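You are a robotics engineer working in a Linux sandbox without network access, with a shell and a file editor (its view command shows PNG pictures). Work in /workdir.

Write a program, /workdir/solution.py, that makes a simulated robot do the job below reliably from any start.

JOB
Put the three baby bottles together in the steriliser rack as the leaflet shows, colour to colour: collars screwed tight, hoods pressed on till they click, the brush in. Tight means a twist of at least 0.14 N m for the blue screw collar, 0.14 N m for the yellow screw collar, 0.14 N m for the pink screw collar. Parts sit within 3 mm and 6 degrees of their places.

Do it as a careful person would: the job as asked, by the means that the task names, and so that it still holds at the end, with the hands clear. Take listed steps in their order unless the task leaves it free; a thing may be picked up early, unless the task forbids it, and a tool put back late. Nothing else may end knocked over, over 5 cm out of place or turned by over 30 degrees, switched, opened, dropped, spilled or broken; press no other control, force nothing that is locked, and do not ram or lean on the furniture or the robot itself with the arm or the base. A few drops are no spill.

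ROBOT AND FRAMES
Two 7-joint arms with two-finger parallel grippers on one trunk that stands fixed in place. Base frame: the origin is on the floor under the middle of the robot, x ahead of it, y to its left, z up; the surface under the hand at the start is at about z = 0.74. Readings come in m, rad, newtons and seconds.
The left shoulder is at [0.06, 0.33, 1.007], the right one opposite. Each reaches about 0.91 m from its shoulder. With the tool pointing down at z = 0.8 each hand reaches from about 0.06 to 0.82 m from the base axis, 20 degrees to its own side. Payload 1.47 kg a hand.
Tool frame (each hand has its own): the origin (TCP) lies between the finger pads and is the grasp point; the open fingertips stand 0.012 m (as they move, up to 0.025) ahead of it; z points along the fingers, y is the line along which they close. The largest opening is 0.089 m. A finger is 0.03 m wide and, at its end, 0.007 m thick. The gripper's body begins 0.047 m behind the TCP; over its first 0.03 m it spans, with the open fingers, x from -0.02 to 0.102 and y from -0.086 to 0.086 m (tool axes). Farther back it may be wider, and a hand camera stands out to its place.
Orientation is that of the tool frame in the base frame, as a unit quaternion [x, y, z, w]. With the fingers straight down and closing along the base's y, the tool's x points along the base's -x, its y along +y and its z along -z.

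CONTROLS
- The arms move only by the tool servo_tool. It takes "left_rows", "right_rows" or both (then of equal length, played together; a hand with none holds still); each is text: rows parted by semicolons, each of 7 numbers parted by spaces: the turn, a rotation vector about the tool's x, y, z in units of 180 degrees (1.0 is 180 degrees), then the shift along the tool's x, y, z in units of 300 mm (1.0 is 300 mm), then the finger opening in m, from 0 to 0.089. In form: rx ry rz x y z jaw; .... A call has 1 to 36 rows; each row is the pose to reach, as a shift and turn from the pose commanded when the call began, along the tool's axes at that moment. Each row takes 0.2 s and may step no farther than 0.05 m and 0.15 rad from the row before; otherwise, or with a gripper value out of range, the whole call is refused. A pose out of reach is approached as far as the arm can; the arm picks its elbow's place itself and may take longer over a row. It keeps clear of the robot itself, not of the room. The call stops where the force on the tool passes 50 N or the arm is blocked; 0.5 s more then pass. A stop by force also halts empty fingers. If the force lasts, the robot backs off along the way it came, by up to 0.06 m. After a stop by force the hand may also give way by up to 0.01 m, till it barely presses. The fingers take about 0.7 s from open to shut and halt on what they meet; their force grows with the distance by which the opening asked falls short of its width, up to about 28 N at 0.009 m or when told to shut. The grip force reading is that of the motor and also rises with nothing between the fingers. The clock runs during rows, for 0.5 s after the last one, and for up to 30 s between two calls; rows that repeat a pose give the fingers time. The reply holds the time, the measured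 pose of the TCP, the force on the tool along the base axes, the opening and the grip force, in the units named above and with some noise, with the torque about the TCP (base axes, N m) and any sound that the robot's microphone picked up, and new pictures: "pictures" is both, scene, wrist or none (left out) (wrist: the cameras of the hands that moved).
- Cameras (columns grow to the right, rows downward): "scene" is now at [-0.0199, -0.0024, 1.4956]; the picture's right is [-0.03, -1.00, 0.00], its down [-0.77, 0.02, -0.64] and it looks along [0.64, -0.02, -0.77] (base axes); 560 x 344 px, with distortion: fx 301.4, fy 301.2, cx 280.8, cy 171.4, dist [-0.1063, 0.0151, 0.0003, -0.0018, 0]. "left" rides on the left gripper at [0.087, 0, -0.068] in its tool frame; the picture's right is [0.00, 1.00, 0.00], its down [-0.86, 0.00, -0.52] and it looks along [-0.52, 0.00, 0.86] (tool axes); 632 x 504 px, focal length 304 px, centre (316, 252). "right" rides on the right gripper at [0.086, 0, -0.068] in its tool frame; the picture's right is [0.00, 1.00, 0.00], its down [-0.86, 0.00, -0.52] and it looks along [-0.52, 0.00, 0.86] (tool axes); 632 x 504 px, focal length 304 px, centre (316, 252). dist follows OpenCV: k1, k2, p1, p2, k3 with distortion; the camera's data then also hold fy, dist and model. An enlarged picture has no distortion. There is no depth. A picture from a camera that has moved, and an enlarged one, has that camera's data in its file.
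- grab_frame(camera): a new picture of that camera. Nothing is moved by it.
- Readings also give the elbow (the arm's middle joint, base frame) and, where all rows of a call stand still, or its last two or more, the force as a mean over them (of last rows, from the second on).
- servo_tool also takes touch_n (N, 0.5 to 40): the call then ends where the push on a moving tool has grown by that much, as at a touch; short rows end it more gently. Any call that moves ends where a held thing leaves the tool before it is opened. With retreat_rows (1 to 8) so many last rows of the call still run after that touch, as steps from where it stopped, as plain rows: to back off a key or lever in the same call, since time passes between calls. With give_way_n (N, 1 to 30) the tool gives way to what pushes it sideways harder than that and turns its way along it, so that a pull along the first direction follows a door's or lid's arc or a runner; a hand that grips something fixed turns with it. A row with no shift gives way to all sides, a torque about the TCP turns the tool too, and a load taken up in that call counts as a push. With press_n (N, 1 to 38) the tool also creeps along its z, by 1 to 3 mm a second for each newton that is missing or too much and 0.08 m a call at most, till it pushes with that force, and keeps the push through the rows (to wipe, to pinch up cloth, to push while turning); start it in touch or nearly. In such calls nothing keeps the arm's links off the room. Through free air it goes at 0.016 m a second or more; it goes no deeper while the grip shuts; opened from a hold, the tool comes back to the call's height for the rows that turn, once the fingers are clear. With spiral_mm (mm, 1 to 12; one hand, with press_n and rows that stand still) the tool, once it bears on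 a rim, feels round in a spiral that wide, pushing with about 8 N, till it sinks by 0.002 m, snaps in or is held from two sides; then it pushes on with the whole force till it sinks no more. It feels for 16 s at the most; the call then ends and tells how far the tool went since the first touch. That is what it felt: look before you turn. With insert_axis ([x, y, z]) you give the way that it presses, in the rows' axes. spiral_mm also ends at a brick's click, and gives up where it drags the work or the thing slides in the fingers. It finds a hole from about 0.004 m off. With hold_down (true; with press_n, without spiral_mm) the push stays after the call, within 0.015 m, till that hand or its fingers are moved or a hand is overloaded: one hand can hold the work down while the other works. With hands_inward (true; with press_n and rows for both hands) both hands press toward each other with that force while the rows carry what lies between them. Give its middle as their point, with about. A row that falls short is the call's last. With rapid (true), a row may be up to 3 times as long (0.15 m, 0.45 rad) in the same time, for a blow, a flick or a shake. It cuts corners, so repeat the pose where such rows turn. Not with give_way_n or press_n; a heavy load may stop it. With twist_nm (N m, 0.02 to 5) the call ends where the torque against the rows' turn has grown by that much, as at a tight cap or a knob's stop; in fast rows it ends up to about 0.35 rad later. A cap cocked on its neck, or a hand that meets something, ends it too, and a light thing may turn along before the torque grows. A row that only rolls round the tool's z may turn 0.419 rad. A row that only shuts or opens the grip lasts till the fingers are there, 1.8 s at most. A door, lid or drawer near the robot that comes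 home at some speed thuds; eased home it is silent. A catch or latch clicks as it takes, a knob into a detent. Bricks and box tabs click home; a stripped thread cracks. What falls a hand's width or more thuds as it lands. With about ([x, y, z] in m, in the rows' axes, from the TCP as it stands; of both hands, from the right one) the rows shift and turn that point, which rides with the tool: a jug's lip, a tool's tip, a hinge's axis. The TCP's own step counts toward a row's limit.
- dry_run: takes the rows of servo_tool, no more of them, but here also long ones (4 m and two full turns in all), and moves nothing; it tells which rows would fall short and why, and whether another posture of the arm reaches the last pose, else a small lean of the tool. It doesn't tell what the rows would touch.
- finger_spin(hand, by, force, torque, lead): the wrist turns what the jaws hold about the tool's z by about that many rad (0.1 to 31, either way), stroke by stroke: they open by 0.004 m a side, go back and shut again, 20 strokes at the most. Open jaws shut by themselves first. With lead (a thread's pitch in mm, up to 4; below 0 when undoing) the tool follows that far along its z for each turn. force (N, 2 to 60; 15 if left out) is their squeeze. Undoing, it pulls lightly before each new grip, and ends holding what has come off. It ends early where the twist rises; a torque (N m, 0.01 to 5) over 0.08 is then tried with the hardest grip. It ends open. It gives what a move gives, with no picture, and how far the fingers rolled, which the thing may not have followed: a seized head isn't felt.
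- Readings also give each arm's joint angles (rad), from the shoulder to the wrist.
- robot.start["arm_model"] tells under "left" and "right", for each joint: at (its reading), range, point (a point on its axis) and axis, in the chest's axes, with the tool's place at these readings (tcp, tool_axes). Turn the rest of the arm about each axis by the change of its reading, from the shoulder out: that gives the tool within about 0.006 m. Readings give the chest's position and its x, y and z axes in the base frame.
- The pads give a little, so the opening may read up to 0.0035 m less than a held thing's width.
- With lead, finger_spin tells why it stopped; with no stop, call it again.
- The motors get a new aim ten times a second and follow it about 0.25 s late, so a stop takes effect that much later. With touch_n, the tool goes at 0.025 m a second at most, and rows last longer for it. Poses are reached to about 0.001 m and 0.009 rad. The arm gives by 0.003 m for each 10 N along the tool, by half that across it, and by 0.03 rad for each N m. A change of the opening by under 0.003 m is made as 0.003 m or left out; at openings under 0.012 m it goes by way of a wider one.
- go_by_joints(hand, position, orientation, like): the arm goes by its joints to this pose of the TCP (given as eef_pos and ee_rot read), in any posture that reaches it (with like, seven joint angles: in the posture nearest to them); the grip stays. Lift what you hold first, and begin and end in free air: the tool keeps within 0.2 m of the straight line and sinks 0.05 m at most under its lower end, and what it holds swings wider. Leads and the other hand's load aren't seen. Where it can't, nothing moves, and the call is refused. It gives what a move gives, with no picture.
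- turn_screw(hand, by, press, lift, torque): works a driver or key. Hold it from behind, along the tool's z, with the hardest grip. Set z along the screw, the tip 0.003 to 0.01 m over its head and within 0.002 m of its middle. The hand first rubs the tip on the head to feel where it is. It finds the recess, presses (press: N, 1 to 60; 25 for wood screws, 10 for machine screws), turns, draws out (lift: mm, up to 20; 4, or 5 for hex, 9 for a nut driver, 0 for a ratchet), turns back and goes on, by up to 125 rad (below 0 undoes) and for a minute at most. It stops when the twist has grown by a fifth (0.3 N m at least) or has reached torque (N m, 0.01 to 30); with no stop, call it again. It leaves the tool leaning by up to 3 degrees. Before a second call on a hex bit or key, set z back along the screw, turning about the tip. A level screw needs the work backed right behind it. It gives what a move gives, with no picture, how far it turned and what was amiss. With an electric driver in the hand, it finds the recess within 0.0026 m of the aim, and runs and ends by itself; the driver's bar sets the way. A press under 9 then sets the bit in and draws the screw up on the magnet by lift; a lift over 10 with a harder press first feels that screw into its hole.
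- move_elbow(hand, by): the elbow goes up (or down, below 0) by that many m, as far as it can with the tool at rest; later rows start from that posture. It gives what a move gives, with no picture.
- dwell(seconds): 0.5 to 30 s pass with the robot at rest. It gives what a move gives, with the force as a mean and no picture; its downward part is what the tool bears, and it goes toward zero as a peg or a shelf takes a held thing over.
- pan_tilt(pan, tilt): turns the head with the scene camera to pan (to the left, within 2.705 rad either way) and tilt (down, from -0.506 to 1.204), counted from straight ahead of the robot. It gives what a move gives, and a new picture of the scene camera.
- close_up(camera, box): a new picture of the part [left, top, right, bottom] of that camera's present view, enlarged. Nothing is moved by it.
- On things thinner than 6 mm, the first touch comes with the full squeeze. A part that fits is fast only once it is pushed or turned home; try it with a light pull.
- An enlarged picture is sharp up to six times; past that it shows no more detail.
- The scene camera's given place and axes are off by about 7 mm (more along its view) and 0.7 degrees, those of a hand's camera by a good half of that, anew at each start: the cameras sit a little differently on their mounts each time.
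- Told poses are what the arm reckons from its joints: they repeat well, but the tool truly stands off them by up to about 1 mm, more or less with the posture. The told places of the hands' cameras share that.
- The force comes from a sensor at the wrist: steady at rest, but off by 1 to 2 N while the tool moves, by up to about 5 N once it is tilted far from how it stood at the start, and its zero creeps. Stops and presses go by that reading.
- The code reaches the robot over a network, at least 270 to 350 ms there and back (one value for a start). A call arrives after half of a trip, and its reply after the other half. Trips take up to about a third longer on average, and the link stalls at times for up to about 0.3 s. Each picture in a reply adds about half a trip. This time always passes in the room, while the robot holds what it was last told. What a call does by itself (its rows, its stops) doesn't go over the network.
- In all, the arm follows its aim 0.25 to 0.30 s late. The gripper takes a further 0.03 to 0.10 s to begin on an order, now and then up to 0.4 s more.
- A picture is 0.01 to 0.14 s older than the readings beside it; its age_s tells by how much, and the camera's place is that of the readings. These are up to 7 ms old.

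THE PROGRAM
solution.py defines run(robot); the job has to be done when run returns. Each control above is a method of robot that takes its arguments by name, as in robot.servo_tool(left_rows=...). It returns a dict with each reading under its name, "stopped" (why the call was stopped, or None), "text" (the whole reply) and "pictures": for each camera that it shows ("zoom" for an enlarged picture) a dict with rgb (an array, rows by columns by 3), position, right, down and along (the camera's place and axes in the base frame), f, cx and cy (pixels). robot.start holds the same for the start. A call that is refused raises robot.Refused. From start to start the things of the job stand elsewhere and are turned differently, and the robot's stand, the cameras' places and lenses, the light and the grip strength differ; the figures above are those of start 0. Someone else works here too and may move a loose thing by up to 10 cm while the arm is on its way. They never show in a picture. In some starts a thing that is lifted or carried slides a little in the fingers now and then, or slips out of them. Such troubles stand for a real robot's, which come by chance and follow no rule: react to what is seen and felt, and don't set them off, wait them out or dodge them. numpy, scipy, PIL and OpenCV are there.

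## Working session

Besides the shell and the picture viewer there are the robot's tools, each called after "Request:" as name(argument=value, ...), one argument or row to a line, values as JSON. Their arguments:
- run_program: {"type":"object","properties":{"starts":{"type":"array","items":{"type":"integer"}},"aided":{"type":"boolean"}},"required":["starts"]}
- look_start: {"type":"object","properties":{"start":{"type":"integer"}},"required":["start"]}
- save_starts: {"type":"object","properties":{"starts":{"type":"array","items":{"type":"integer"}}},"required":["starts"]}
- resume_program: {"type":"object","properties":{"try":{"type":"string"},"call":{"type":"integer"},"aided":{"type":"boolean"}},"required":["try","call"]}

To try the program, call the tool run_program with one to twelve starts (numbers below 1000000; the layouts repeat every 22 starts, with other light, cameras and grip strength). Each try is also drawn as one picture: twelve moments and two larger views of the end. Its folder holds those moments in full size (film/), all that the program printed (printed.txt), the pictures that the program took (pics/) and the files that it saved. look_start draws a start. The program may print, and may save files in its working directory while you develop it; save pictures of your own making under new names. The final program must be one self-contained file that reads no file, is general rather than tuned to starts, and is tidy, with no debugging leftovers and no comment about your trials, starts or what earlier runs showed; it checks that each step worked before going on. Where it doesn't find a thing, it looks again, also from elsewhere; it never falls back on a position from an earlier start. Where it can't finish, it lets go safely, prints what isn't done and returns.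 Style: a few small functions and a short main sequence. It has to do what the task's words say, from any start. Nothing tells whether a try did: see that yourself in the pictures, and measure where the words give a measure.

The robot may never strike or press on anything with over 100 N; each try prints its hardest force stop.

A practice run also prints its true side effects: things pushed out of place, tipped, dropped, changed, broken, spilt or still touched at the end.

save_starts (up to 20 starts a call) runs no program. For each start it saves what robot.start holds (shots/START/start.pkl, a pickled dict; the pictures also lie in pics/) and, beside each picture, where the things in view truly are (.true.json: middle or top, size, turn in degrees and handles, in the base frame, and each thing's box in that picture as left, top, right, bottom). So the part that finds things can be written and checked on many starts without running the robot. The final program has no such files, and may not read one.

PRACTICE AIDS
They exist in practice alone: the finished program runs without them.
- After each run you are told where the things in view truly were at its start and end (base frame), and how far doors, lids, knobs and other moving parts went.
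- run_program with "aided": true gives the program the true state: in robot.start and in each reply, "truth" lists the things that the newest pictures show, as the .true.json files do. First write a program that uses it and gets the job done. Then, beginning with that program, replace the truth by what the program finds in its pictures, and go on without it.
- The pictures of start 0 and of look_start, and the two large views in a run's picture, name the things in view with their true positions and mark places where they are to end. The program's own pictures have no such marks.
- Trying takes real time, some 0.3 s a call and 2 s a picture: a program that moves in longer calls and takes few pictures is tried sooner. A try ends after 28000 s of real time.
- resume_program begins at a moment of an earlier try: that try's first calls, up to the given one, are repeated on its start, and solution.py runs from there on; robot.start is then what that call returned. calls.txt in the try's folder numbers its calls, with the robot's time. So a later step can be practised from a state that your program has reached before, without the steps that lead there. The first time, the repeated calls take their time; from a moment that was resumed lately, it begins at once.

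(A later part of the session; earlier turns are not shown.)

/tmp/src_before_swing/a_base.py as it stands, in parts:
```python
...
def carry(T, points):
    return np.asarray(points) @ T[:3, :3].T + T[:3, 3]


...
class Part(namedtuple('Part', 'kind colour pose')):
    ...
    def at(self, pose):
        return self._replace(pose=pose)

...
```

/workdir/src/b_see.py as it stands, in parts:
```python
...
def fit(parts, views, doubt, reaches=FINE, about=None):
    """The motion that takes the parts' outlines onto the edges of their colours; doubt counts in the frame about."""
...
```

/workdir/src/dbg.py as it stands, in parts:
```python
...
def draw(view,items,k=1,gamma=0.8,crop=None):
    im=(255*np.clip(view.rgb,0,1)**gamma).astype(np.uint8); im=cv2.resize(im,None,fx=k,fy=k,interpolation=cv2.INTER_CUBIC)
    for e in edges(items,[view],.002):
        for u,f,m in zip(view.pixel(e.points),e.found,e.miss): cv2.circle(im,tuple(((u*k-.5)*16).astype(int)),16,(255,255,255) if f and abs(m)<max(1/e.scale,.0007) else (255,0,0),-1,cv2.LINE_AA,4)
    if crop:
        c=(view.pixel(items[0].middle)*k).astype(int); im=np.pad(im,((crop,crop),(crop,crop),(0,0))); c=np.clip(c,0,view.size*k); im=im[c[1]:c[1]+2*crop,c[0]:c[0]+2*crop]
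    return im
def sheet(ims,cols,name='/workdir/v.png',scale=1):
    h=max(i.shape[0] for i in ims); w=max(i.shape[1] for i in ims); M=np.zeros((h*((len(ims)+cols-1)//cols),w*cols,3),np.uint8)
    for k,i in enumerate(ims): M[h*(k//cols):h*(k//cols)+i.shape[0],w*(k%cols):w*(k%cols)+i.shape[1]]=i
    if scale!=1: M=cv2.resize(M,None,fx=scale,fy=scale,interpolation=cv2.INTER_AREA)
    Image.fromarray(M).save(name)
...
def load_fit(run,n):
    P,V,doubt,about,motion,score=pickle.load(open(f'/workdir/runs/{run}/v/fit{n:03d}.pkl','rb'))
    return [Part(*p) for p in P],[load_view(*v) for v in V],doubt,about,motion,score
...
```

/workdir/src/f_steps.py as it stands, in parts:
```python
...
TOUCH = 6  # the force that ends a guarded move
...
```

Request:
run_program(
  starts=[35,41,18,12],
  aided=true,
)

```text
start 35: the program ran to its end; ended at 1454 s after 476 calls; force stops 0; side effects: none; picture: runs/044_start35/film.png
truly, at the start (base frame, m): blue baby bottle middle [0.681, -0.145, 0.808], turned -167.0 degrees; vent tube middle [0.727, 0.208, 0.766], turned 25.0 degrees; yellow baby bottle middle [0.705, 0.129, 0.808], turned -87.0 degrees; vent tube middle [0.633, 0.176, 0.766], turned 92.0 degrees; rubber teat middle [0.577, 0.233, 0.773], turned -161.0 degrees; pink baby bottle middle [0.861, -0.3, 0.768], turned -90.0 degrees; vent tube middle [0.504, 0.237, 0.766], turned 90.0 degrees; rubber teat middle [0.675, 0.36, 0.773], turned 134.0 degrees; teat brush middle [0.756, -0.203, 0.808], turned -5.0 degrees; blue screw collar middle [0.446, -0.09, 0.763], turned 59.0 degrees; blue bottle hood middle [0.442, -0.001, 0.769], turned 154.0 degrees; yellow screw collar middle [0.579, -0.212, 0.766], turned 154.0 degrees; yellow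 bottle hood middle [0.488, -0.251, 0.773], turned -149.0 degrees; pink screw collar middle [0.674, 0.06, 0.766], turned -89.0 degrees; pink bottle hood middle [0.542, 0.374, 0.773], turned -62.0 degrees; steriliser rack middle [0.565, 0.003, 0.77], turned -90.0 degrees
truly, at the end (base frame, m): blue baby bottle middle [0.545, 0.1, 0.816], turned -143.0 degrees; yellow baby bottle middle [0.544, 0.005, 0.816], turned -110.0 degrees; pink baby bottle middle [0.544, -0.09, 0.816], turned 13.0 degrees; teat brush middle [0.605, -0.043, 0.816], turned 15.0 degrees; blue screw collar middle [0.545, 0.1, 0.874], turned 74.0 degrees; blue bottle hood middle [0.545, 0.1, 0.904], turned -177.0 degrees; yellow screw collar middle [0.544, 0.005, 0.874], turned 160.0 degrees; yellow bottle hood middle [0.544, 0.005, 0.904], turned -122.0 degrees; pink screw collar middle [0.544, -0.09, 0.874], turned -101.0 degrees; pink bottle hood middle [0.544, -0.09, 0.904], turned -99.0 degrees
survey #5 rack [0.5424 0.003  0.76  ] 16 loose; 0 done
== brush socket #5 t=17.8 real=64
== bottle yellow #21 t=86.3 real=111
== bottle pink #37 t=130.7 real=154
('bottle', 'pink'): the pink bottle had to be moved first
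survey #57 rack [0.5422 0.0034 0.76  ] 14 loose; 2 done
== bottle blue #57 t=192.2 real=205
== bottle pink #72 t=238.9 real=243
== vent yellow #87 t=279.8 real=278
('vent', 'yellow'): the pink ring is not where it was
survey #110 rack [0.5413 0.0049 0.76  ] 12 loose; 4 done
== vent pink #110 t=363.6 real=350
== vent blue #125 t=417.2 real=399
== vent yellow #140 t=460.3 real=437
== teat yellow #154 t=500.0 real=470
== teat pink #168 t=537.5 real=506
== teat blue #182 t=573.7 real=544
== collar yellow #196 t=609.2 real=581
('collar', 'yellow'): the yellow collar is not where it was
survey #208 rack [0.5419 0.0043 0.76  ] 6 loose; 10 done
== collar pink #208 t=648.0 real=619
== collar blue #223 t=698.5 real=662
== collar yellow #237 t=740.8 real=710
== screwing yellow #252 t=785.7 real=762
('screwing', 'yellow'): the blue hood had to be moved first
survey #270 rack [0.5416 0.0043 0.76  ] 3 loose; 13 done
== screwing pink #270 t=846.0 real=829
== screwing blue #315 t=977.0 real=1100
== screwing yellow #359 t=1099.8 real=1324
== hood yellow #402 t=1220.4 real=1541
== hood pink #417 t=1265.1 real=1588
== hood blue #432 t=1308.7 real=1638
== pressing yellow #446 t=1352.7 real=1686
== pressing pink #452 t=1371.7 real=1707
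== pressing blue #459 t=1393.7 real=1729
survey #472 rack [0.5431 0.0046 0.76  ] 0 loose; 22 done
Not done: nothing
real 1791 s, sim 1453.9 s

start 41: the program ran to its end; ended at 1264 s after 443 calls; force stops 0; side effects: none; picture: runs/044_start41/film.png
truly, at the start (base frame, m): blue baby bottle middle [0.814, -0.209, 0.796], turned 87.0 degrees; vent tube middle [0.655, 0.382, 0.766], turned 161.0 degrees; rubber teat middle [0.713, 0.234, 0.773], turned 15.0 degrees; yellow baby bottle middle [0.685, 0.07, 0.808], turned -161.0 degrees; vent tube middle [0.753, 0.501, 0.754], turned 162.0 degrees; rubber teat middle [0.482, 0.467, 0.768], turned -64.0 degrees; pink baby bottle middle [0.729, -0.107, 0.808], turned -74.0 degrees; vent tube middle [0.47, 0.377, 0.762], turned -86.0 degrees; rubber teat middle [0.545, 0.336, 0.773], turned 127.0 degrees; teat brush middle [0.681, -0.032, 0.808], turned -128.0 degrees; blue screw collar middle [0.535, -0.14, 0.766], turned 62.0 degrees; blue bottle hood middle [0.378, 0.303, 0.761], turned 20.0 degrees; yellow screw collar middle [0.598, -0.306, 0.766], turned 177.0 degrees; yellow bottle hood middle [0.614, -0.194, 0.773], turned 178.0 degrees; pink screw collar middle [0.444, -0.014, 0.762], turned 136.0 degrees; pink bottle hood middle [0.729, 0.351, 0.773], turned 176.0 degrees
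truly, at the end (base frame, m): blue baby bottle middle [0.544, 0.148, 0.816], turned 119.0 degrees; yellow baby bottle middle [0.544, 0.053, 0.816], turned -172.0 degrees; pink baby bottle middle [0.544, -0.042, 0.816], turned -63.0 degrees; vent tube middle [0.543, 0.148, 0.851], turned -9.0 degrees; teat brush middle [0.606, 0.006, 0.816], turned -122.0 degrees; blue screw collar middle [0.544, 0.148, 0.874], turned 105.0 degrees; blue bottle hood middle [0.544, 0.148, 0.904], turned -52.0 degrees; yellow screw collar middle [0.544, 0.053, 0.874], turned -141.0 degrees; yellow bottle hood middle [0.544, 0.053, 0.904], turned -151.0 degrees; pink screw collar middle [0.544, -0.042, 0.874], turned 130.0 degrees; pink bottle hood middle [0.544, -0.042, 0.904], turned 149.0 degrees
survey #5 rack [0.5432 0.0529 0.76  ] 16 loose; 0 done
== brush socket #5 t=18.3 real=54
== bottle yellow #25 t=87.9 real=103
== bottle pink #39 t=124.3 real=137
== bottle blue #55 t=167.5 real=177
== vent yellow #70 t=209.1 real=214
== vent pink #85 t=254.2 real=256
== vent blue #100 t=295.0 real=294
== teat yellow #114 t=332.7 real=327
('teat', 'yellow'): the teat is not where it was
survey #125 rack [0.5427 0.0531 0.76  ] 9 loose; 7 done
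== teat pink #125 t=368.4 real=358
== teat blue #140 t=412.8 real=399
== teat yellow #154 t=449.2 real=432
== collar yellow #169 t=487.4 real=468
== collar pink #184 t=529.1 real=505
== collar blue #198 t=568.9 real=545
== screwing yellow #213 t=616.0 real=589
== screwing pink #258 t=732.6 real=801
== screwing blue #304 t=855.7 real=1054
== hood yellow #350 t=974.8 real=1276
== hood pink #365 t=1016.0 real=1319
== hood blue #380 t=1059.4 real=1360
('hood', 'blue'): the blue hood had to be moved first
survey #400 rack [0.5428 0.0538 0.76  ] 1 loose; 18 done
== hood blue #400 t=1124.0 real=1430
== pressing yellow #415 t=1172.6 real=1477
== pressing pink #422 t=1192.7 real=1501
== pressing blue #428 t=1210.5 real=1522
survey #440 rack [0.5442 0.0526 0.76  ] 0 loose; 22 done
Not done: nothing
real 1578 s, sim 1263.4 s

start 18: the program ran to its end; ended at 1286 s after 432 calls; force stops 0; side effects: none; picture: runs/044_start18/film.png
truly, at the start (base frame, m): blue baby bottle middle [0.806, -0.121, 0.796], turned 121.0 degrees; vent tube middle [0.652, 0.396, 0.766], turned -90.0 degrees; rubber teat middle [0.705, 0.545, 0.773], turned 156.0 degrees; yellow baby bottle middle [0.361, 0.284, 0.768], turned 84.0 degrees; vent tube middle [0.637, 0.326, 0.766], turned -94.0 degrees; rubber teat middle [0.74, 0.353, 0.773], turned -119.0 degrees; pink baby bottle middle [0.683, -0.217, 0.808], turned -74.0 degrees; vent tube middle [0.517, 0.568, 0.76], turned -7.0 degrees; rubber teat middle [0.461, 0.118, 0.773], turned 106.0 degrees; teat brush middle [0.732, -0.039, 0.808], turned -118.0 degrees; blue screw collar middle [0.492, -0.091, 0.766], turned -167.0 degrees; blue bottle hood middle [0.644, 0.477, 0.773], turned 168.0 degrees; yellow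 screw collar middle [0.626, -0.123, 0.766], turned 65.0 degrees; yellow bottle hood middle [0.608, -0.233, 0.773], turned 5.0 degrees; pink screw collar middle [0.718, 0.168, 0.766], turned 142.0 degrees; pink bottle hood middle [0.559, 0.356, 0.773], turned -51.0 degrees
truly, at the end (base frame, m): blue baby bottle middle [0.544, 0.249, 0.816], turned -174.0 degrees; yellow baby bottle middle [0.545, 0.154, 0.816], turned -73.0 degrees; pink baby bottle middle [0.545, 0.059, 0.816], turned -56.0 degrees; teat brush middle [0.607, 0.108, 0.816], turned -101.0 degrees; blue screw collar middle [0.544, 0.249, 0.874], turned -137.0 degrees; blue bottle hood middle [0.544, 0.249, 0.904], turned 152.0 degrees; yellow screw collar middle [0.545, 0.154, 0.874], turned 90.0 degrees; yellow bottle hood middle [0.545, 0.154, 0.904], turned 25.0 degrees; pink screw collar middle [0.545, 0.059, 0.874], turned 133.0 degrees; pink bottle hood middle [0.545, 0.059, 0.904], turned -89.0 degrees
survey #5 rack [0.5435 0.1534 0.76  ] 16 loose; 0 done
== brush socket #5 t=16.9 real=58
== bottle yellow #21 t=81.0 real=108
== bottle pink #36 t=126.1 real=151
== bottle blue #51 t=169.2 real=193
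('bottle', 'blue'): the blue bottle is not where it was
survey #59 rack [0.5427 0.155  0.76  ] 13 loose; 3 done
== bottle blue #59 t=195.8 real=219
== vent yellow #75 t=245.3 real=264
== vent pink #90 t=291.2 real=308
== vent blue #104 t=333.2 real=346
== teat yellow #118 t=372.1 real=378
== teat pink #132 t=412.0 real=421
== teat blue #146 t=450.7 real=459
== collar yellow #160 t=489.2 real=499
('collar', 'yellow'): the yellow collar is not where it was
survey #171 rack [0.5428 0.1548 0.76  ] 6 loose; 10 done
== collar pink #171 t=523.6 real=539
== collar blue #186 t=577.3 real=586
== collar yellow #212 t=653.8 real=675
== screwing yellow #226 t=694.1 real=718
== screwing pink #271 t=818.6 real=983
== screwing blue #315 t=941.1 real=1252
== hood yellow #362 t=1067.1 real=1489
== hood pink #377 t=1108.5 real=1527
== hood blue #392 t=1154.6 real=1577
== pressing yellow #405 t=1195.4 real=1622
== pressing pink #411 t=1215.3 real=1647
== pressing blue #417 t=1233.6 real=1664
survey #429 rack [0.545  0.1546 0.76  ] 0 loose; 22 done
Not done: nothing
real 1720 s, sim 1285.4 s

start 12: the program ran to its end; ended at 1157 s after 350 calls; force stops 0; side effects: none; picture: runs/044_start12/film.png
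truly, at the start (base frame, m): blue baby bottle middle [0.658, -0.278, 0.808], turned -125.0 degrees; vent tube middle [0.462, 0.312, 0.766], turned 172.0 degrees; rubber teat middle [0.606, 0.263, 0.773], turned -84.0 degrees; yellow baby bottle middle [0.704, -0.017, 0.808], turned 179.0 degrees; vent tube middle [0.471, 0.155, 0.766], turned -6.0 degrees; rubber teat middle [0.753, 0.052, 0.773], turned 13.0 degrees; pink baby bottle middle [0.736, -0.431, 0.808], turned -49.0 degrees; vent tube middle [0.749, 0.314, 0.766], turned -162.0 degrees; rubber teat middle [0.6, 0.396, 0.752], turned 177.0 degrees; teat brush middle [0.675, -0.204, 0.808], turned 165.0 degrees; blue screw collar middle [0.622, -0.391, 0.766], turned -101.0 degrees; blue bottle hood middle [0.586, 0.166, 0.773], turned -85.0 degrees; yellow screw collar middle [0.444, -0.228, 0.762], turned 168.0 degrees; yellow bottle hood middle [0.466, -0.441, 0.77], turned -106.0 degrees; pink screw collar middle [0.45, -0.311, 0.764], turned 142.0 degrees; pink bottle hood middle [0.739, 0.187, 0.773], turned -151.0 degrees
truly, at the end (base frame, m): blue baby bottle middle [0.545, 0.049, 0.816], turned -144.0 degrees; vent tube middle [0.378, 0.275, 0.754], turned -9.0 degrees; rubber teat middle [0.546, -0.047, 0.897], turned -121.0 degrees; yellow baby bottle middle [0.545, -0.047, 0.816], turned 166.0 degrees; rubber teat middle [0.544, -0.142, 0.897], turned -22.0 degrees; pink baby bottle middle [0.544, -0.142, 0.816], turned -18.0 degrees; rubber teat middle [0.445, -0.049, 0.752], turned 148.0 degrees; teat brush middle [0.606, -0.094, 0.816], turned 180.0 degrees; blue screw collar middle [0.622, -0.391, 0.766], turned -101.0 degrees; blue bottle hood middle [0.586, 0.166, 0.773],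 turned -85.0 degrees; yellow screw collar middle [0.444, -0.228, 0.762], turned 168.0 degrees; yellow bottle hood middle [0.466, -0.441, 0.77], turned -107.0 degrees; pink screw collar middle [0.45, -0.311, 0.764], turned 142.0 degrees; pink bottle hood middle [0.739, 0.187, 0.773], turned -151.0 degrees
survey #5 rack [ 0.5437 -0.0464  0.76  ] 16 loose; 0 done
== brush socket #5 t=17.2 real=67
== bottle yellow #20 t=83.6 real=111
== bottle pink #35 t=125.7 real=151
== bottle blue #50 t=165.9 real=187
== vent yellow #64 t=204.0 real=219
== vent pink #80 t=256.5 real=267
('vent', 'pink'): stopped (left hand): the held thing left the tool; the commanded pose is now the measured one
survey #96 rack [ 0.5439 -0.0461  0.76  ] 11 loose; 5 done
== vent blue #96 t=309.8 real=321
== vent pink #111 t=363.9 real=370
('vent', 'pink'): the pink ring is not where it was
survey #133 rack [ 0.5431 -0.0462  0.76  ] 10 loose; 6 done
== vent pink #133 t=424.7 real=429
('vent', 'pink'): the pink ring is not where it was
survey #157 rack [ 0.544  -0.0462  0.76  ] 10 loose; 6 done
== vent pink #157 t=499.5 real=493
== teat yellow #172 t=547.0 real=534
== teat pink #187 t=587.5 real=574
== teat blue #201 t=623.6 real=611
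('teat', 'blue'): there is no way to handle the teat
survey #217 rack [ 0.5433 -0.0465  0.76  ] 7 loose; 9 done
== teat blue #217 t=667.2 real=651
('teat', 'blue'): the part does not sit in its place
survey #240 rack [ 0.5438 -0.0461  0.76  ] 8 loose; 8 done
== vent blue #240 t=733.9 real=710
('vent', 'blue'): the vent does not go in
survey #283 rack [ 0.5431 -0.046   0.76  ] 8 loose; 8 done
== vent blue #283 t=875.3 real=877
('vent', 'blue'): the part does not sit in its place
survey #304 rack [ 0.544  -0.0463  0.76  ] 9 loose; 7 done
== bottle blue #304 t=957.4 real=951
== vent blue #319 t=1014.1 real=1012
('vent', 'blue'): the vent had to be moved first
survey #335 rack [ 0.5442 -0.0467  0.76  ] 8 loose; 8 done
== vent blue #335 t=1088.8 real=1108
('vent', 'blue'): the vent had to be moved first
real 1185 s, sim 1156.7 s
```

```bash
cd /workdir; ./sm 044; awk '/^#80 /{p=1} /^#160 /{p=0} p' runs/044_start12/trace.txt | grep -v "REFUSED\|File\|~~\|\^\^" | grep -v "^      [a-z ]* \[" | sed -E 's/ M=\[[^]]*\]//g; s/ g=[0-9.]+//g; s/ t=[0-9.]+ real=[0-9]+//; s/ +/ /g; s/, /,/g' | cut -c1-175 | grep -v "left_rows.*right_rows" | awk '/held/{n++; if(n%4!=1) next} 1' | head -90
```

```text
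--- runs/044_start12 refused 0 offposture 1 OOR 0
#88 TROUBLE stopped (left hand): the held thing left the tool; the commanded pose is now the measured one
#121 TROUBLE the pink ring is not where it was
#144 TROUBLE the pink ring is not where it was
#207 TROUBLE there is no way to handle the teat
#233 TROUBLE the part does not sit in its place
#274 TROUBLE the vent does not go in
#298 TROUBLE the part does not sit in its place
#329 TROUBLE the vent had to be moved first
#348 TROUBLE the vent had to be moved first
real 1185 s, sim 1156.7 s
--- runs/044_start18 refused 1 offposture 0 OOR 0
#53 TROUBLE the blue bottle is not where it was
#163 TROUBLE the yellow collar is not where it was
Not done: nothing
real 1720 s, sim 1285.4 s
--- runs/044_start35 refused 2 offposture 0 OOR 0
#50 TROUBLE the pink bottle had to be moved first
#98 TROUBLE the pink ring is not where it was
#200 TROUBLE the yellow collar is not where it was
#264 TROUBLE the blue hood had to be moved first
Not done: nothing
real 1791 s, sim 1453.9 s
--- runs/044_start41 refused 1 offposture 0 OOR 0
#117 TROUBLE the teat is not where it was
#394 TROUBLE the blue hood had to be moved first
Not done: nothing
real 1578 s, sim 1263.4 s
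#80 servo {'pictures': 'wrist','left_rows': 7} p=[0.4846,-0.1052,0.9785] F=[2.3,1.4,-1.8] w=0.0499 q=[1.12,0.71,0.03,1.25,-0.96,1.66,-1.05] 
 fit87 vent n=1 was=0.18 score=0.33 d=[ 0.2 -0. 1.4] rot=1.1 err=[-2. -1.9 1.4] tilt 1.1/0
 fit88 vent n=1 was=0.18 score=0.34 d=[0.1 0. 1.4] rot=3.1 err=[-2. -1.9 1.4] tilt 3.1/0
 == vent pink #80
#81 go_by {'hand': 'left'} p=[0.4664,0.3585,0.9059] F=[0.0,-0.7,0.7] w=0.0499 q=[-0.17,-0.08,-0.02,2.31,0.29,1.0,-2.02] 
#82 servo {'pictures': 'wrist','left_rows': 2} p=[0.4665,0.3582,0.9058] F=[0.0,-0.7,0.6] w=0.0499 q=[-0.17,-0.08,-0.02,2.31,0.29,1.0,-2.02] 
 fit89 vent n=1 was=0.70 score=0.72 d=[-0.2 -0.7 1. ] rot=4.1 err=[ 0.2 -1.1 2.2] tilt 78.8/74
#83 servo {'pictures': 'wrist','left_rows': 3,'touch_n': 6} p=[0.4661,0.3529,0.8302] F=[-0.2,-0.8,1.1] w=0.0499 q=[-0.17,0.08,-0.02,2.38,0.43,0.82,-2.17] 
 fit90 vent n=2 was=0.73 score=0.78 d=[0.3 0.1 1.1] rot=4.2 err=[ 0.5 -1. 3.3] tilt 74.6/74
#84 servo {'left_rows': 2,'touch_n': 6} p=[0.4647,0.3373,0.7874] F=[-0.5,-0.6,0.7] w=0.0499 q=[-0.13,0.16,0.02,2.43,0.42,0.64,-2.12] 
#85 servo {'left_rows': 1} p=[0.4646,0.3373,0.7874] F=[-0.4,-0.6,0.7] w=0.0384 q=[-0.13,0.16,0.02,2.43,0.42,0.64,-2.12] 
#86 servo {'pictures': 'wrist','left_rows': 4} p=[0.4648,0.3374,0.8371] F=[-0.3,-0.4,0.4] w=0.0384 q=[-0.13,0.04,0.01,2.41,0.36,0.78,-2.05] 
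 fit91 held vent n=1 was=0.76 score=0.78 d=[-0.1 -0.3 0.8] rot=1.2 err=[-0.3 -0.8 1.5] tilt 73.3/74
 way left cost=1.8 w=0.040 slant=59 tilt=59 p=[ 0.5305 -0.1481 0.8821] q=[ 1.1 0.79 -0.04 1.39 -1.11 1.22 -1.05]
#87 servo {'left_rows': 3} p=[0.4644,0.3378,0.9619] F=[-0.3,-0.5,0.0] w=0.0384 q=[-0.14,-0.17,-0.01,2.24,0.27,1.14,-1.93] 
#88 go_by {'hand': 'left'} p=[0.4954,0.2764,0.9571] F=[0.5,-6.5,-2.4] w=0.0 q=[-0.05,-0.08,0.14,2.16,0.08,1.09,-1.85] stopped (left hand): the held thing left the tool; the co
 if not (by_joints := by_joints and hand.swing(pose,end)):
 if stopped := self.arrive(goal):
 raise Trouble(stopped)
#89 servo {'left_rows': 1} p=[0.4955,0.2836,0.9583] F=[-0.2,-0.4,0.0] w=0.0506 q=[-0.05,-0.08,0.13,2.15,0.07,1.09,-1.84] 
#90 servo {'pictures': 'wrist','left_rows': 7} p=[0.4967,0.2881,1.0778] F=[0.2,-0.5,-0.1] w=0.0506 q=[-0.06,-0.12,0.12,1.86,0.07,1.43,-1.84] 
#91 go_by {'hand': 'left'} p=[0.3002,0.3643,1.0601] F=[-0.1,-0.5,-0.3] w=0.0506 q=[-0.13,-0.82,-0.0,2.44,-0.0,1.53,-0.14] 
 fit95 pink bottle n=4 was=0.67 score=0.75 d=[-0.6 0.1 -1.3] rot=0.2 err=[ 0.5 0.9 -1.3] tilt 0.2/0
 fit96 pink bottle n=4 was=0.67 score=0.74 d=[-0.7 0.1 -1.3] rot=0.3 err=[ 0.5 1. -1.3] tilt 0.3/0
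 fit97 vent n=4 was=0.64 score=0.74 d=[-0. -0.1 1.1] rot=0.6 err=[-0.1 -0.2 1.1] tilt 0.6/0
 fit98 vent n=4 was=0.64 score=0.74 d=[-0.1 -0.1 1.1] rot=0.9 err=[-0.2 -0.3 1.1] tilt 0.9/0
 fit99 blue bottle n=4 was=0.74 score=0.76 d=[ 0.7 -0.1 0.3] rot=0.2 err=[ 0.3 -0.2 0.3] tilt 0.2/0
 fit100 blue bottle n=4 was=0.74 score=0.76 d=[ 0.7 -0.1 0.4] rot=0.2 err=[ 0.3 -0.2 0.4] tilt 0.2/0
 survey #96 rack [ 0.5439 -0.0461 0.76 ] 11 loose; 5 done
 == vent blue #96
#97 go_by {'hand': 'left'} p=[0.2997,0.3641,1.0602] F=[0.3,-0.7,0.1] w=0.089 q=[-0.13,-0.83,-0.01,2.44,-0.0,1.52,-0.14] 
#98 go_by {'hand': 'right'} p=[0.4405,0.2903,0.8922] F=[1.0,-0.5,0.4] w=0.089 q=[0.98,0.63,0.04,1.61,-0.15,0.34,-0.26] 
#99 servo {'pictures': 'wrist','right_rows': 2} p=[0.4407,0.2908,0.8935] F=[0.2,-0.4,0.4] w=0.0499 q=[0.99,0.63,0.04,1.61,-0.16,0.33,-0.26] 
 fit101 vent n=1 was=0.79 score=0.80 d=[-0.1 0.3 0.9] rot=1.0 err=[-0. 1.1 2. ] tilt 62.0/62
#100 servo {'pictures': 'wrist','right_rows': 3,'touch_n': 6} p=[0.4503,0.3049,0.8233] F=[0.5,-0.3,0.3] w=0.0499 q=[0.99,0.8,0.03,1.54,-0.17,0.21,-0.24] 
 fit102 vent n=2 was=0.82 score=0.84 d=[-0.3 -0.1 0.3] rot=0.1 err=[-0.4 0.9 2.3] tilt 62.1/62
#101 servo {'right_rows': 2,'touch_n': 6} p=[0.4648,0.3257,0.7831] F=[0.2,-0.5,0.6] w=0.0499 q=[0.99,0.97,0.03,1.37,-0.17,0.22,-0.24] 
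#102 servo {'right_rows': 1} p=[0.465,0.3254,0.7837] F=[0.1,-0.4,0.7] w=0.0387 q=[0.99,0.97,0.03,1.37,-0.17,0.22,-0.24] 
#103 servo {'pictures': 'wrist','right_rows': 4} p=[0.465,0.3261,0.8345] F=[0.4,0.2,0.7] w=0.0387 q=[0.98,0.87,0.04,1.39,-0.17,0.3,-0.26] 
 fit105 held vent n=1 was=0.46 score=0.73 d=[0.1 4.2 3.7] rot=14.2 err=[ 0.2 -0.6 -1.5] tilt 65.0/63
 way right cost=1.0 w=0.040 slant=33 tilt=33 p=[0.5356 0.0569 0.8868] q=[ 0.86 0.6 0.02 1.51 -0.64 1.18 -1.17]
#104 servo {'right_rows': 2} p=[0.4645,0.3241,0.9093] F=[0.5,-0.3,0.5] w=0.0387 q=[0.96,0.75,0.07,1.38,-0.16,0.44,-0.27] 
#105 go_by {'hand': 'right'} p=[0.5183,0.0746,1.0235] F=[-0.1,0.5,-0.8] w=0.0387 q=[0.92,0.53,0.02,1.25,-0.58,1.49,-1.32] 
#106 servo {'pictures': 'wrist','right_rows': 2} p=[0.5183,0.0747,1.0235] F=[-0.1,0.4,-0.8] w=0.0387 q=[0.92,0.53,0.02,1.25,-0.58,1.49,-1.32] 
 fit109 held vent n=1 was=0.27 score=0.67 d=[-4.6 4.5 -3.3] rot=11.7 err=[ 1.5 -0.7 -0.8] tilt 0.6/3
 fit111 pink bottle n=1 was=0.44 score=0.69 d=[-2.1 1.3 -0.3] rot=0.0 err=[-0.9 2.2 -0.3] tilt 0.0/0
#107 servo {'pictures': 'wrist','right_rows': 3,'touch_n': 6} p=[0.5341,0.0587,0.9553] F=[-0.5,0.6,-0.7] w=0.0387 q=[0.88,0.54,0.02,1.42,-0.61,1.31,-1.26] 
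 fit114 held vent n=1 was=0.28 score=0.67 d=[-4.6 4.7 -3.1] rot=11.5 err=[ 1.4 -0.8 -1. ] tilt 0.5/3
 fit116 pink bottle n=2 was=0.68 score=0.69 d=[ 0.1 -0.1 -0.3] rot=0.0 err=[-0.8 2.1 -0.3] tilt 0.0/0
#108 servo {'right_rows': 1,'touch_n': 6} p=[0.534,0.0587,0.9555] F=[-0.6,0.5,-0.7] w=0.0387 q=[0.88,0.54,0.02,1.42,-0.6,1.31,-1.26] 
#109 servo {'right_rows': 2,'touch_n': 6} p=[0.5343,0.0588,0.8936] F=[-0.5,0.5,-0.1] w=0.0384 q=[0.87,0.6,0.02,1.5,-0.63,1.2,-1.18] stopped in row 2 (right hand): the force on
#110 servo {'right_rows': 1} p=[0.5343,0.0588,0.8935] F=[-0.2,0.7,-0.6] w=0.0506 q=[0.87,0.6,0.02,1.5,-0.63,1.2,-1.18] 
#111 servo {'pictures': 'wrist','right_rows': 7} p=[0.5033,0.0901,1.0005] F=[-0.4,0.7,-0.5] w=0.0506 q=[0.93,0.55,0.05,1.27,-0.59,1.48,-1.26] 
 fit117 vent n=1 was=0.15 score=0.47 d=[ 1.1 -1.1 1.3] rot=0.6 err=[ 4.6 -5. -2.7] tilt 0.6/13
 fit118 vent n=1 was=0.15 score=0.50 d=[-5.5 6.5 4.4] rot=13.2 err=[-2. 2.6 0.4] tilt 13.3/13
 == vent pink #111
#112 go_by {'hand': 'right'} p=[0.4676,0.1014,0.9035] F=[0.5,-0.3,0.5] w=0.0506 q=[0.73,0.35,0.04,1.83,0.22,0.79,-0.9] 
#113 servo {'pictures': 'wrist','right_rows': 2} p=[0.4678,0.1014,0.9035] F=[0.7,-0.2,0.4] w=0.0506 q=[0.73,0.35,0.04,1.83,0.22,0.79,-0.9] 
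 fit119 vent n=1 was=0.47 score=0.71 d=[1.2 0.3 0.9] rot=0.6 err=[0.9 1.1 1.5] tilt 74.2/74
#114 servo {'pictures': 'wrist','right_rows': 3,'touch_n': 6} p=[0.4691,0.1107,0.8307] F=[0.3,-0.1,0.3] w=0.0506 q=[0.73,0.48,0.06,1.86,0.24,0.62,-0.92] 
 fit120 vent n=2 was=0.76 score=0.77 d=[-0.1 -0.1 0.1] rot=1.1 err=[0.8 0.9 1.6] tilt 75.3/74
#115 servo {'right_rows': 2,'touch_n': 6} p=[0.4691,0.1214,0.7851] F=[0.1,0.1,0.2] w=0.0506 q=[0.72,0.59,0.09,1.85,0.26,0.52,-0.94] 
#116 servo {'right_rows': 1} p=[0.4695,0.1212,0.7855] F=[0.0,-0.3,2.4] w=0.0384 q=[0.72,0.59,0.09,1.85,0.26,0.52,-0.94] 
#117 servo {'pictures': 'wrist','right_rows': 4} p=[0.4695,0.1208,0.835] F=[0.2,0.0,-0.1] w=0.0384 q=[0.72,0.49,0.08,1.84,0.24,0.62,-0.91] 
 fit123 held vent n=1 was=0.50 score=0.83 d=[0.1 3.7 5.9] rot=10.7 err=[ 0.6 -0.5 0.1] tilt 74.7/74
 way right cost=1.7 w=0.040 slant=59 tilt=59 p=[ 0.5374 -0.1306 0.8888] q=[ 0.78 0.49 -0.01 1.84 -0.98 1.41 -0.77]
#118 servo {'right_rows': 3} p=[0.4699,0.1208,0.9347] F=[0.5,0.1,0.2] w=0.0384 q=[0.75,0.35,0.04,1.74,0.22,0.86,-0.86] 
#119 go_by {'hand': 'right'} p=[0.4951,0.0118,0.973] F=[-0.3,0.5,-0.8] w=0.0384 q=[0.78,0.39,0.02,1.52,-0.34,1.39,-0.98] 
#120 go_by {'hand': 'right'} p=[0.5204,-0.0965,1.0102] F=[-0.9,1.2,-1.3] w=0.0384 q=[0.85,0.36,0.01,1.69,-0.92,1.64,-0.96] 
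#121 servo {'pictures': 'wrist','right_rows': 2} p=[0.5204,-0.096,1.0102] F=[-0.9,1.2,-1.3] w=0.0384 q=[0.85,0.36,0.01,1.69,-0.92,1.64,-0.96] 
 fit127 held vent n=1 was=0.46 score=0.81 d=[-3.4 6.7 -2.7] rot=10.0 err=[ 0. 1.1 -0.5] tilt 1.3/0
 fit129 pink bottle n=1 was=0.00 score=0.00 d=[0. 0. 0.] rot=0.0 err=[-0.9 2.1 0. ] tilt 0.0/0
 TROUBLE the pink ring is not where it was
 tool = line_up(scene,way,seat,slot,rise)
 scene.move_rack(sight(scene.landmarks(),views,STACKED))
 raise Trouble(f'the {parts[0].name} is not where it was')
 way right cost=1.5 w=0.040 slant=59 tilt=15 p=[0.4686 0.1223 0.7865] q=[ 0.71 0.58 0.11 1.87 0.21 0.49 -0.91]
#122 go_by {'hand': 'right'} p=[0.4685,0.1223,0.986] F=[0.3,0.4,-0.2] w=0.0384 q=[0.78,0.3,0.0,1.67,0.19,0.96,-0.84] 
#123 servo {'right_rows': 4} p=[0.4681,0.1225,0.8368] F=[0.2,0.2,0.3] w=0.0384 q=[0.76,0.48,0.05,1.86,0.23,0.6,-0.91] 
#124 servo {'right_rows': 2,'touch_n': 6} p=[0.4692,0.1224,0.7857] F=[0.5,0.2,0.4] w=0.0384 q=[0.77,0.58,0.04,1.86,0.27,0.49,-0.96] stopped in row 2 (right hand): the force on
#125 servo {'right_rows': 1} p=[0.4683,0.1225,0.7855] F=[0.8,-0.3,0.1] w=0.0506 q=[0.77,0.58,0.04,1.87,0.27,0.49,-0.96] 
#126 servo {'pictures': 'wrist','right_rows': 7} p=[0.4654,0.101,0.9029] F=[0.2,-0.1,0.3] w=0.0506 q=[0.74,0.33,0.03,1.88,0.22,0.73,-0.91] 
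#127 servo {'right_rows': 1} p=[0.4651,0.1006,0.9273] F=[0.3,0.1,0.3] w=0.0506 q=[0.74,0.3,0.03,1.85,0.21,0.79,-0.89] 
#128 go_by {'hand': 'right'} p=[0.2994,-0.457,1.0599] F=[0.1,0.0,-0.4] w=0.0506 q=[-0.49,-0.72,-0.0,2.38,0.0,1.48,-0.49] 
 fit130 pink bottle n=4 was=0.77 score=0.77 d=[ 0.2 -0.4 0.8] rot=0.1 err=[1. 0.3 0.8] tilt 0.1/0
 fit131 pink bottle n=4 was=0.77 score=0.77 d=[ 0.2 -0.5 0.8] rot=0.1 err=[1. 0.3 0.8] tilt 0.1/0
 fit132 vent n=4 was=0.57 score=0.60 d=[ 0.7 -0.5 1.1] rot=0.7 err=[-0.2 -0.7 1.1] tilt 0.7/0
 fit133 vent n=4 was=0.57 score=0.59 d=[-0.5 -1.4 0.2] rot=4.3 err=[-1.5 -1.7 0.2] tilt 4.3/0
 fit134 vent n=3 was=0.21 score=0.66 d=[-0.4 2.7 5.5] rot=1.5 err=[ 2.9 -2.5 1.5] tilt 1.5/13
 fit135 vent n=3 was=0.21 score=0.71 d=[-3.2 5.8 4. ] rot=10.6 err=[0.1 0.5 0. ] tilt 10.6/13
```

```bash
cd /workdir; cat > t3 <<'E'
#!/bin/bash
# t3 run from to [width]: compact trace with fits (first of each group of held fits), no joints
awk -v a=$2 -v b=$3 '/^#/{n=substr($1,2)+0} n>=a&&n<=b' runs/$1/trace.txt | grep "^#\|fit[0-9]\|way [lr]\|TROUBLE\|==\|survey\|REFUSED" | grep -v "left_rows.*right_rows" | sed -E "s/ M=\[[^]]*\]//g; s/ g=[0-9.]+//g; s/ t=[0-9.]+ real=[0-9]+//; s/ +/ /g; s/, /,/g; s/'//g; s/servo //; s/(l|r)[a-z]*_rows: /\1/; s/pictures: wrist/pic/; s/touch_n: /T/; s/the force on the tool changed.*/TOUCH/; s/ \((left|right) hand\)//; s/ q=\[[^]]*\]//; s/hand: //; s/0\./\./g; s/(REFUSED).*/\1/" | awk '/fit[0-9]+ held/{n++; if(n%4!=1) next} 1' | cut -c1-${4:-140}
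E
chmod +x t3; ./t3 044_start12 201 262 | grep -v "fit.*\(pink\|yellow\) bottle n=[345]"
```

```text
#201 {pic,l7} p=[.5279,-.125,1.0405] F=[.3,-.4,.4] w=.04 
 fit205 teat n=1 was=.68 score=.72 d=[-. -.2 1.8] rot=.4 err=[.3 .4 1.8] tilt .4/0
 fit206 teat n=1 was=.68 score=.78 d=[-1. -1. 9.1] rot=4.5 err=[-.7 -.4 9.1] tilt 4.5/0
 == teat blue #201
#202 go_by {left} p=[.6006,.4083,.8928] F=[.3,-.7,.2] w=.04 
#203 {pic,l2} p=[.6009,.4079,.8929] F=[.1,-.4,.2] w=.04 
 fit207 teat n=1 was=.52 score=.78 d=[-.4 -.5 1.8] rot=2.4 err=[ .3 -.4 2. ] tilt 111.8/111
#204 {pic,l3,T6} p=[.6007,.4074,.8193] F=[-.2,-.8,.2] w=.04 
 fit208 teat n=2 was=.83 score=.83 d=[.1 .1 . ] rot=.2 err=[ .4 -.3 2. ] tilt 111.8/111
#205 {l2,T6} p=[.6001,.4009,.7729] F=[-.3,-.5,.3] w=.04 
#206 {l1} p=[.5999,.4003,.7732] F=[.0,-.6,.3] w=.0208 
#207 {pic,l4} p=[.6005,.4005,.823] F=[-.1,-.4,.1] w=.0208 
 fit209 held teat n=1 was=.47 score=.52 d=[-.3 -1. -.2] rot=4.9 err=[ .5 -2.4 .1] tilt 116.5/111
 TROUBLE there is no way to handle the teat
 way left cost=1.3 w=.030 slant=110 tilt=1 p=[.6005 .4004 .7738]
#208 {l1} p=[.6,.401,.8235] F=[.2,-.6,-.2] w=.0208 
#209 {l2,T6} p=[.6001,.4006,.7762] F=[-.1,-.4,.0] w=.0208 stopped in row 2: TOUCH
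#210 {l1} p=[.6003,.4009,.7764] F=[.1,-.3,.2] w=.04 
#211 {pic,l7} p=[.6,.3991,.8964] F=[.2,-.8,-.2] w=.04 
#212 go_by {left} p=[.2994,.3639,1.0603] F=[-.1,-.5,.0] w=.04 
 fit213 teat n=4 was=.73 score=.81 d=[-.5 -.2 -.7] rot=.1 err=[ .4 .3 -.7] tilt .1/0
 fit214 teat n=4 was=.73 score=.81 d=[-.5 -.2 -.7] rot=.1 err=[ .4 .3 -.7] tilt .1/0
 fit215 teat n=3 was=.50 score=.75 d=[2.1 .6 2.8] rot=1.8 err=[.4 1.1 2.8] tilt 1.8/0
 fit216 teat n=3 was=.50 score=.74 d=[2.7 .9 3.4] rot=3.7 err=[1. 1.4 3.4] tilt 3.7/0
 fit217 vent n=1 was=.26 score=.79 d=[-1.1 2.2 2.8] rot=.6 err=[ 2.6 -3.3 -1.2] tilt .6/13
 fit218 vent n=1 was=.26 score=.87 d=[-1.7 5.7 6.7] rot=9.5 err=[2. .2 2.7] tilt 9.5/13
 survey #217 rack [ .5433 -.0465 .76 ] 7 loose; 9 done
 == teat blue #217
#218 go_by {right} p=[.2996,-.4565,1.0602] F=[.1,.1,-.2] w=.089 
#219 go_by {left} p=[.6008,.4268,.8887] F=[-.3,-.5,.9] w=.0883 
#220 {pic,l2} p=[.6009,.4267,.8889] F=[-.1,-.6,1.0] w=.0397 
 fit219 teat n=1 was=.75 score=.84 d=[-.1 .3 2. ] rot=1.2 err=[ .1 -. 2.6] tilt 111.8/111
#221 {pic,l3,T6} p=[.6008,.4193,.8169] F=[-.3,-.1,.7] w=.0397 
 fit220 teat n=2 was=.86 score=.86 d=[ . -.1 -. ] rot=.1 err=[ .1 -.1 2.6] tilt 111.7/111
#222 {l2,T6} p=[.6007,.4087,.7711] F=[-.3,-.7,.4] w=.0397 
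#223 {l1} p=[.6007,.409,.7715] F=[-.1,-.7,.6] w=.0208 
#224 {pic,l4} p=[.6013,.4085,.8216] F=[-.5,-.8,.4] w=.0208 
 fit221 held teat n=1 was=.63 score=.81 d=[-.4 -.7 1.7] rot=2.0 err=[ .2 -.6 2.2] tilt 113.6/111
 way left cost=3.4 w=.030 slant=99 tilt=99 p=[.5234 .0435 .8993]
#225 {l2} p=[.6008,.4083,.8963] F=[-.1,-.7,.6] w=.0208 
#226 go_by {left} p=[.5411,.2204,.921] F=[1.2,.0,-2.9] w=.0208 
#227 go_by {left} p=[.4802,.0314,.9449] F=[3.4,1.2,-1.2] w=.0208 
#228 {pic,l2} p=[.4802,.0319,.9449] F=[3.6,1.7,-1.1] w=.0208 
 fit225 held teat n=1 was=.77 score=.81 d=[-.2 .1 -.1] rot=.1 err=[-1.7 -.9 -1.6] tilt .3/2
 fit229 teat n=1 was=.22 score=.40 d=[ 9.5 -.6 -1. ] rot=.0 err=[1.4 -.1 -1. ] tilt .0/0
#229 {pic,l2,T6} p=[.5159,.0419,.9218] F=[3.4,1.7,-1.7] w=.0208 
 fit230 held teat n=1 was=.47 score=.46 d=[-.1 -. -.6] rot=.1 err=[-2. -1.1 -2.2] tilt .3/2
 fit234 teat n=2 was=.25 score=.34 d=[ .3 -.1 -.9] rot=.0 err=[1.6 -.2 -.9] tilt .0/0
#230 {l1,T6} p=[.5156,.0417,.9218] F=[3.3,1.6,-1.7] w=.0208 
#231 {l1,T6} p=[.5154,.0419,.914] F=[3.2,2.2,.6] w=.0208 stopped in row 1: TOUCH
#232 {l1} p=[.5153,.0418,.914] F=[3.0,1.7,-1.4] w=.04 heard: thud
#233 {pic,l6} p=[.4394,.0213,.9415] F=[3.5,1.6,-1.3] w=.04 
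 fit235 teat n=1 was=.00 score=.00 d=[. . .] rot=.0 err=[-1.2 93.9 . ] tilt .0/0
 fit236 teat n=1 was=.00 score=.00 d=[. . .] rot=.0 err=[-1.2 93.9 . ] tilt .0/0
 fit237 vent n=1 was=.16 score=.16 d=[-.5 .6 -.1] rot=1.0 err=[-6.7 -7.5 -3.1] tilt 1.0/12
 fit238 vent n=1 was=.16 score=.33 d=[4.9 7.9 2.9] rot=11.6 err=[-1.3 -.2 -.1] tilt 11.7/12
 TROUBLE the part does not sit in its place
#234 {l3} p=[.4396,.0213,1.0416] F=[3.1,2.0,-1.4] w=.04 
#235 go_by {left} p=[.2999,.364,1.0601] F=[.4,-.7,-.4] w=.04 
 fit239 teat n=4 was=.59 score=.79 d=[-1. -.7 -.3] rot=.4 err=[ .5 .2 -.3] tilt .4/0
 fit240 teat n=4 was=.59 score=.79 d=[-1. -.7 -.3] rot=.5 err=[ .4 .2 -.3] tilt .5/0
 fit241 teat n=4 was=.59 score=.75 d=[ 1.1 -.9 .9] rot=.6 err=[-.1 -. .9] tilt .6/0
 fit242 teat n=4 was=.59 score=.75 d=[ 1.1 -1. 1. ] rot=.9 err=[-.1 -.1 1. ] tilt .9/0
 fit243 blue bottle n=4 was=.64 score=.74 d=[1.1 . .1] rot=.5 err=[ .2 -.1 .1] tilt .5/0
 fit244 blue bottle n=4 was=.64 score=.74 d=[1. . .2] rot=.5 err=[ .2 -.1 .2] tilt .5/0
 survey #240 rack [ .5438 -.0461 .76 ] 8 loose; 8 done
 == vent blue #240
#241 go_by {right} p=[.2997,-.4565,1.0598] F=[.0,.3,-.5] w=.089 
#242 go_by {left} p=[.5495,.0378,1.012] F=[.3,-.5,-.6] w=.089 
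#243 {pic,l2} p=[.549,.0368,1.0121] F=[.4,-.8,-.5] w=.0499 
 fit245 vent n=1 was=.70 score=.87 d=[ .6 -2. 2.9] rot=.6 err=[ .2 -2.9 3.5] tilt 1.0/12
#244 {pic,l3,T6} p=[.5478,.0394,.9399] F=[.4,-.4,-.5] w=.0499 
 fit246 vent n=2 was=.74 score=.84 d=[-.3 1.3 -1.8] rot=.9 err=[-.1 -1.6 1.7] tilt 1.7/12
#245 {l2,T6} p=[.5443,.0474,.894] F=[.3,-.8,-.8] w=.0499 
#246 {l1} p=[.5444,.0472,.8944] F=[.2,-.9,-.5] w=.04 
#247 {pic,l4} p=[.5441,.0463,.9442] F=[.6,-.7,-.9] w=.04 
 fit247 held vent n=1 was=.49 score=.57 d=[ .1 .4 -. ] rot=.4 err=[ .6 -1.2 .5] tilt 1.4/12
 way left cost=.6 w=.040 slant=0 tilt=0 p=[.5435 .0489 .8904]
#248 {l2} p=[.541,.0492,.9939] F=[.2,-.3,-1.1] w=.04 
#249 go_by {left} p=[.5436,.0489,1.0338] F=[.5,-.4,-.8] w=.04 
#250 {pic,l2} p=[.5437,.049,1.0338] F=[.5,-.4,-.8] w=.04 
 fit251 held vent n=1 was=.56 score=.56 d=[ . .1 -.1] rot=.1 err=[ .2 -. 1.3] tilt .2/2
 fit255 teat n=1 was=.40 score=.63 d=[-1.5 -.7 1.2] rot=.0 err=[-. .2 1.2] tilt .0/0
#251 {pic,l3,T6} p=[.5436,.0483,.9587] F=[.5,-.7,-.6] w=.04 
 fit256 held vent n=1 was=.53 score=.54 d=[ . -. .] rot=.0 err=[ 1.1 -.7 1.3] tilt .2/2
 fit260 teat n=2 was=.48 score=.51 d=[-.2 -.5 .2] rot=.0 err=[-.2 -.3 .2] tilt .0/0
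#252 {l1,T6} p=[.5437,.0482,.959] F=[.6,-.7,-.6] w=.04 
#253 {l2,T6} p=[.5445,.0473,.9214] F=[.4,-.7,.4] w=.04 stopped in row 2: TOUCH
#254 {l4} p=[.5439,.0479,.959] F=[-.1,-.5,-1.1] w=.04 
#255 {pic,l3} p=[.5428,.0488,1.0341] F=[.4,-.6,-.8] w=.04 
 fit261 held vent n=1 was=.56 score=.56 d=[ .2 -.1 .3] rot=.1 err=[ .9 -1.1 1. ] tilt .3/2
 fit265 teat n=1 was=.61 score=.62 d=[.1 .2 .8] rot=.0 err=[-.2 -.1 .8] tilt .0/0
#256 {pic,l3,T6} p=[.5432,.0484,.9589] F=[.1,-.6,-.7] w=.04 
 fit266 held vent n=1 was=.54 score=.53 d=[ .2 -.1 .3] rot=.1 err=[ 1.3 -.5 1.7] tilt .3/2
 fit270 teat n=2 was=.48 score=.49 d=[-.2 -.2 .2] rot=.0 err=[-.4 -.2 .2] tilt .0/0
#257 {l1,T6} p=[.5431,.0484,.9587] F=[.2,-.6,-.7] w=.04 
#258 {l2,T6} p=[.5446,.047,.9213] F=[.1,-1.0,.5] w=.04 stopped in row 2: TOUCH
#259 {l4} p=[.5446,.0478,.9588] F=[.3,-.7,-.7] w=.04 
#260 {pic,l3} p=[.5444,.0493,1.0343] F=[.0,-.7,-.7] w=.04 
 fit271 held vent n=1 was=.53 score=.56 d=[ .4 -.2 .6] rot=.3 err=[ 1.5 -.9 1.5] tilt .2/4
 fit275 teat n=1 was=.61 score=.65 d=[. .3 1. ] rot=.0 err=[-.3 .1 1. ] tilt .0/0
#261 {pic,l3,T6} p=[.5432,.0488,.9583] F=[.1,-.8,-.5] w=.04 
 fit276 held vent n=1 was=.54 score=.55 d=[ .1 -.1 .2] rot=.3 err=[ 2.3 -1.5 1.6] tilt .6/4
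 fit280 teat n=2 was=.47 score=.49 d=[-.2 -.6 -.1] rot=.0 err=[-.5 -.6 -.1] tilt .0/0
#262 {l1,T6} p=[.544,.0488,.9581] F=[-.2,-.7,-.8] w=.04 
```

```bash
cd /workdir; src/py <<'E'
ims=[]
for run,n in [('044_start12',129),('044_start12',118),('044_start12',135),('044_start12',116)]:
    P,V,doubt,about,motion,score=load_fit(run,n); ims.append(draw(V[-1],[p.at(motion@p.pose) for p in P]))
sheet(ims,2,scale=.8)
E
```

```text
(no output)
```

View /workdir/v.png

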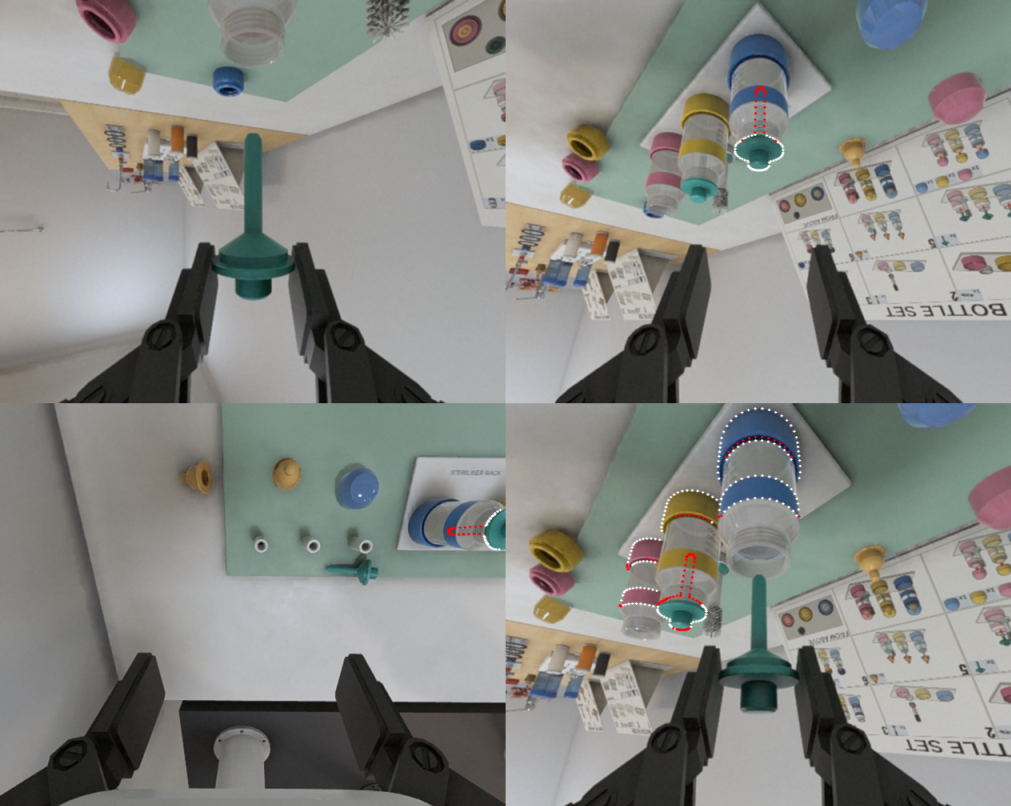

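```bash
cd /workdir; src/py <<'E'
ims=[]
for run,n in [('044_start12',229),('044_start12',234),('044_start12',246),('044_start12',251)]:
    P,V,doubt,about,motion,score=load_fit(run,n); ims.append(draw(V[-1],[p.at(motion@p.pose) for p in P]))
    if n==229:
        for p in P: print(p.name,p.middle,carry(motion,p.middle))
        print([(t['name'],t['centre']) for t in V[-1].truth])
sheet(ims,2,scale=.8)
E
```

```text
pink ring [ 0.5439 -0.1415  0.774 ] [ 0.5534 -0.1421  0.773 ]
yellow ring [ 0.5433 -0.0465  0.774 ] [ 0.544  -0.0476  0.773 ]
blue ring [0.5427 0.0485 0.774 ] [0.5346 0.0469 0.773 ]
teat [ 0.5439 -0.1415  0.897 ] [ 0.5534 -0.1421  0.896 ]
teat [ 0.5433 -0.0465  0.897 ] [ 0.544  -0.0476  0.896 ]
vent [0.5427 0.0485 0.851 ] [0.5346 0.0469 0.85  ]
[('blue baby bottle', [0.544, 0.049, 0.816]), ('vent tube', [0.539, 0.054, 0.855]), ('rubber teat', [0.545, -0.047, 0.897]), ('yellow baby bottle', [0.544, -0.047, 0.816]), ('vent tube', [0.543, -0.142, 0.851]), ('rubber teat', [0.543, -0.142, 0.897]), ('pink baby bottle', [0.544, -0.142, 0.816]), ('vent tube', [0.544, -0.047, 0.851]), ('rubber teat', [0.501, 0.038, 0.944]), ('teat brush', [0.605, -0.093, 0.816]), ('blue screw collar', [0.622, -0.391, 0.766]), ('blue bottle hood', [0.586, 0.166, 0.773]), ('yellow screw collar', [0.444, -0.228, 0.762]), ('yellow bottle hood', [0.466, -0.441, 0.77]), ('pink screw collar', [0.45, -0.311, 0.764]), ('steriliser rack', [0.566, -0.047, 0.77])]
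```

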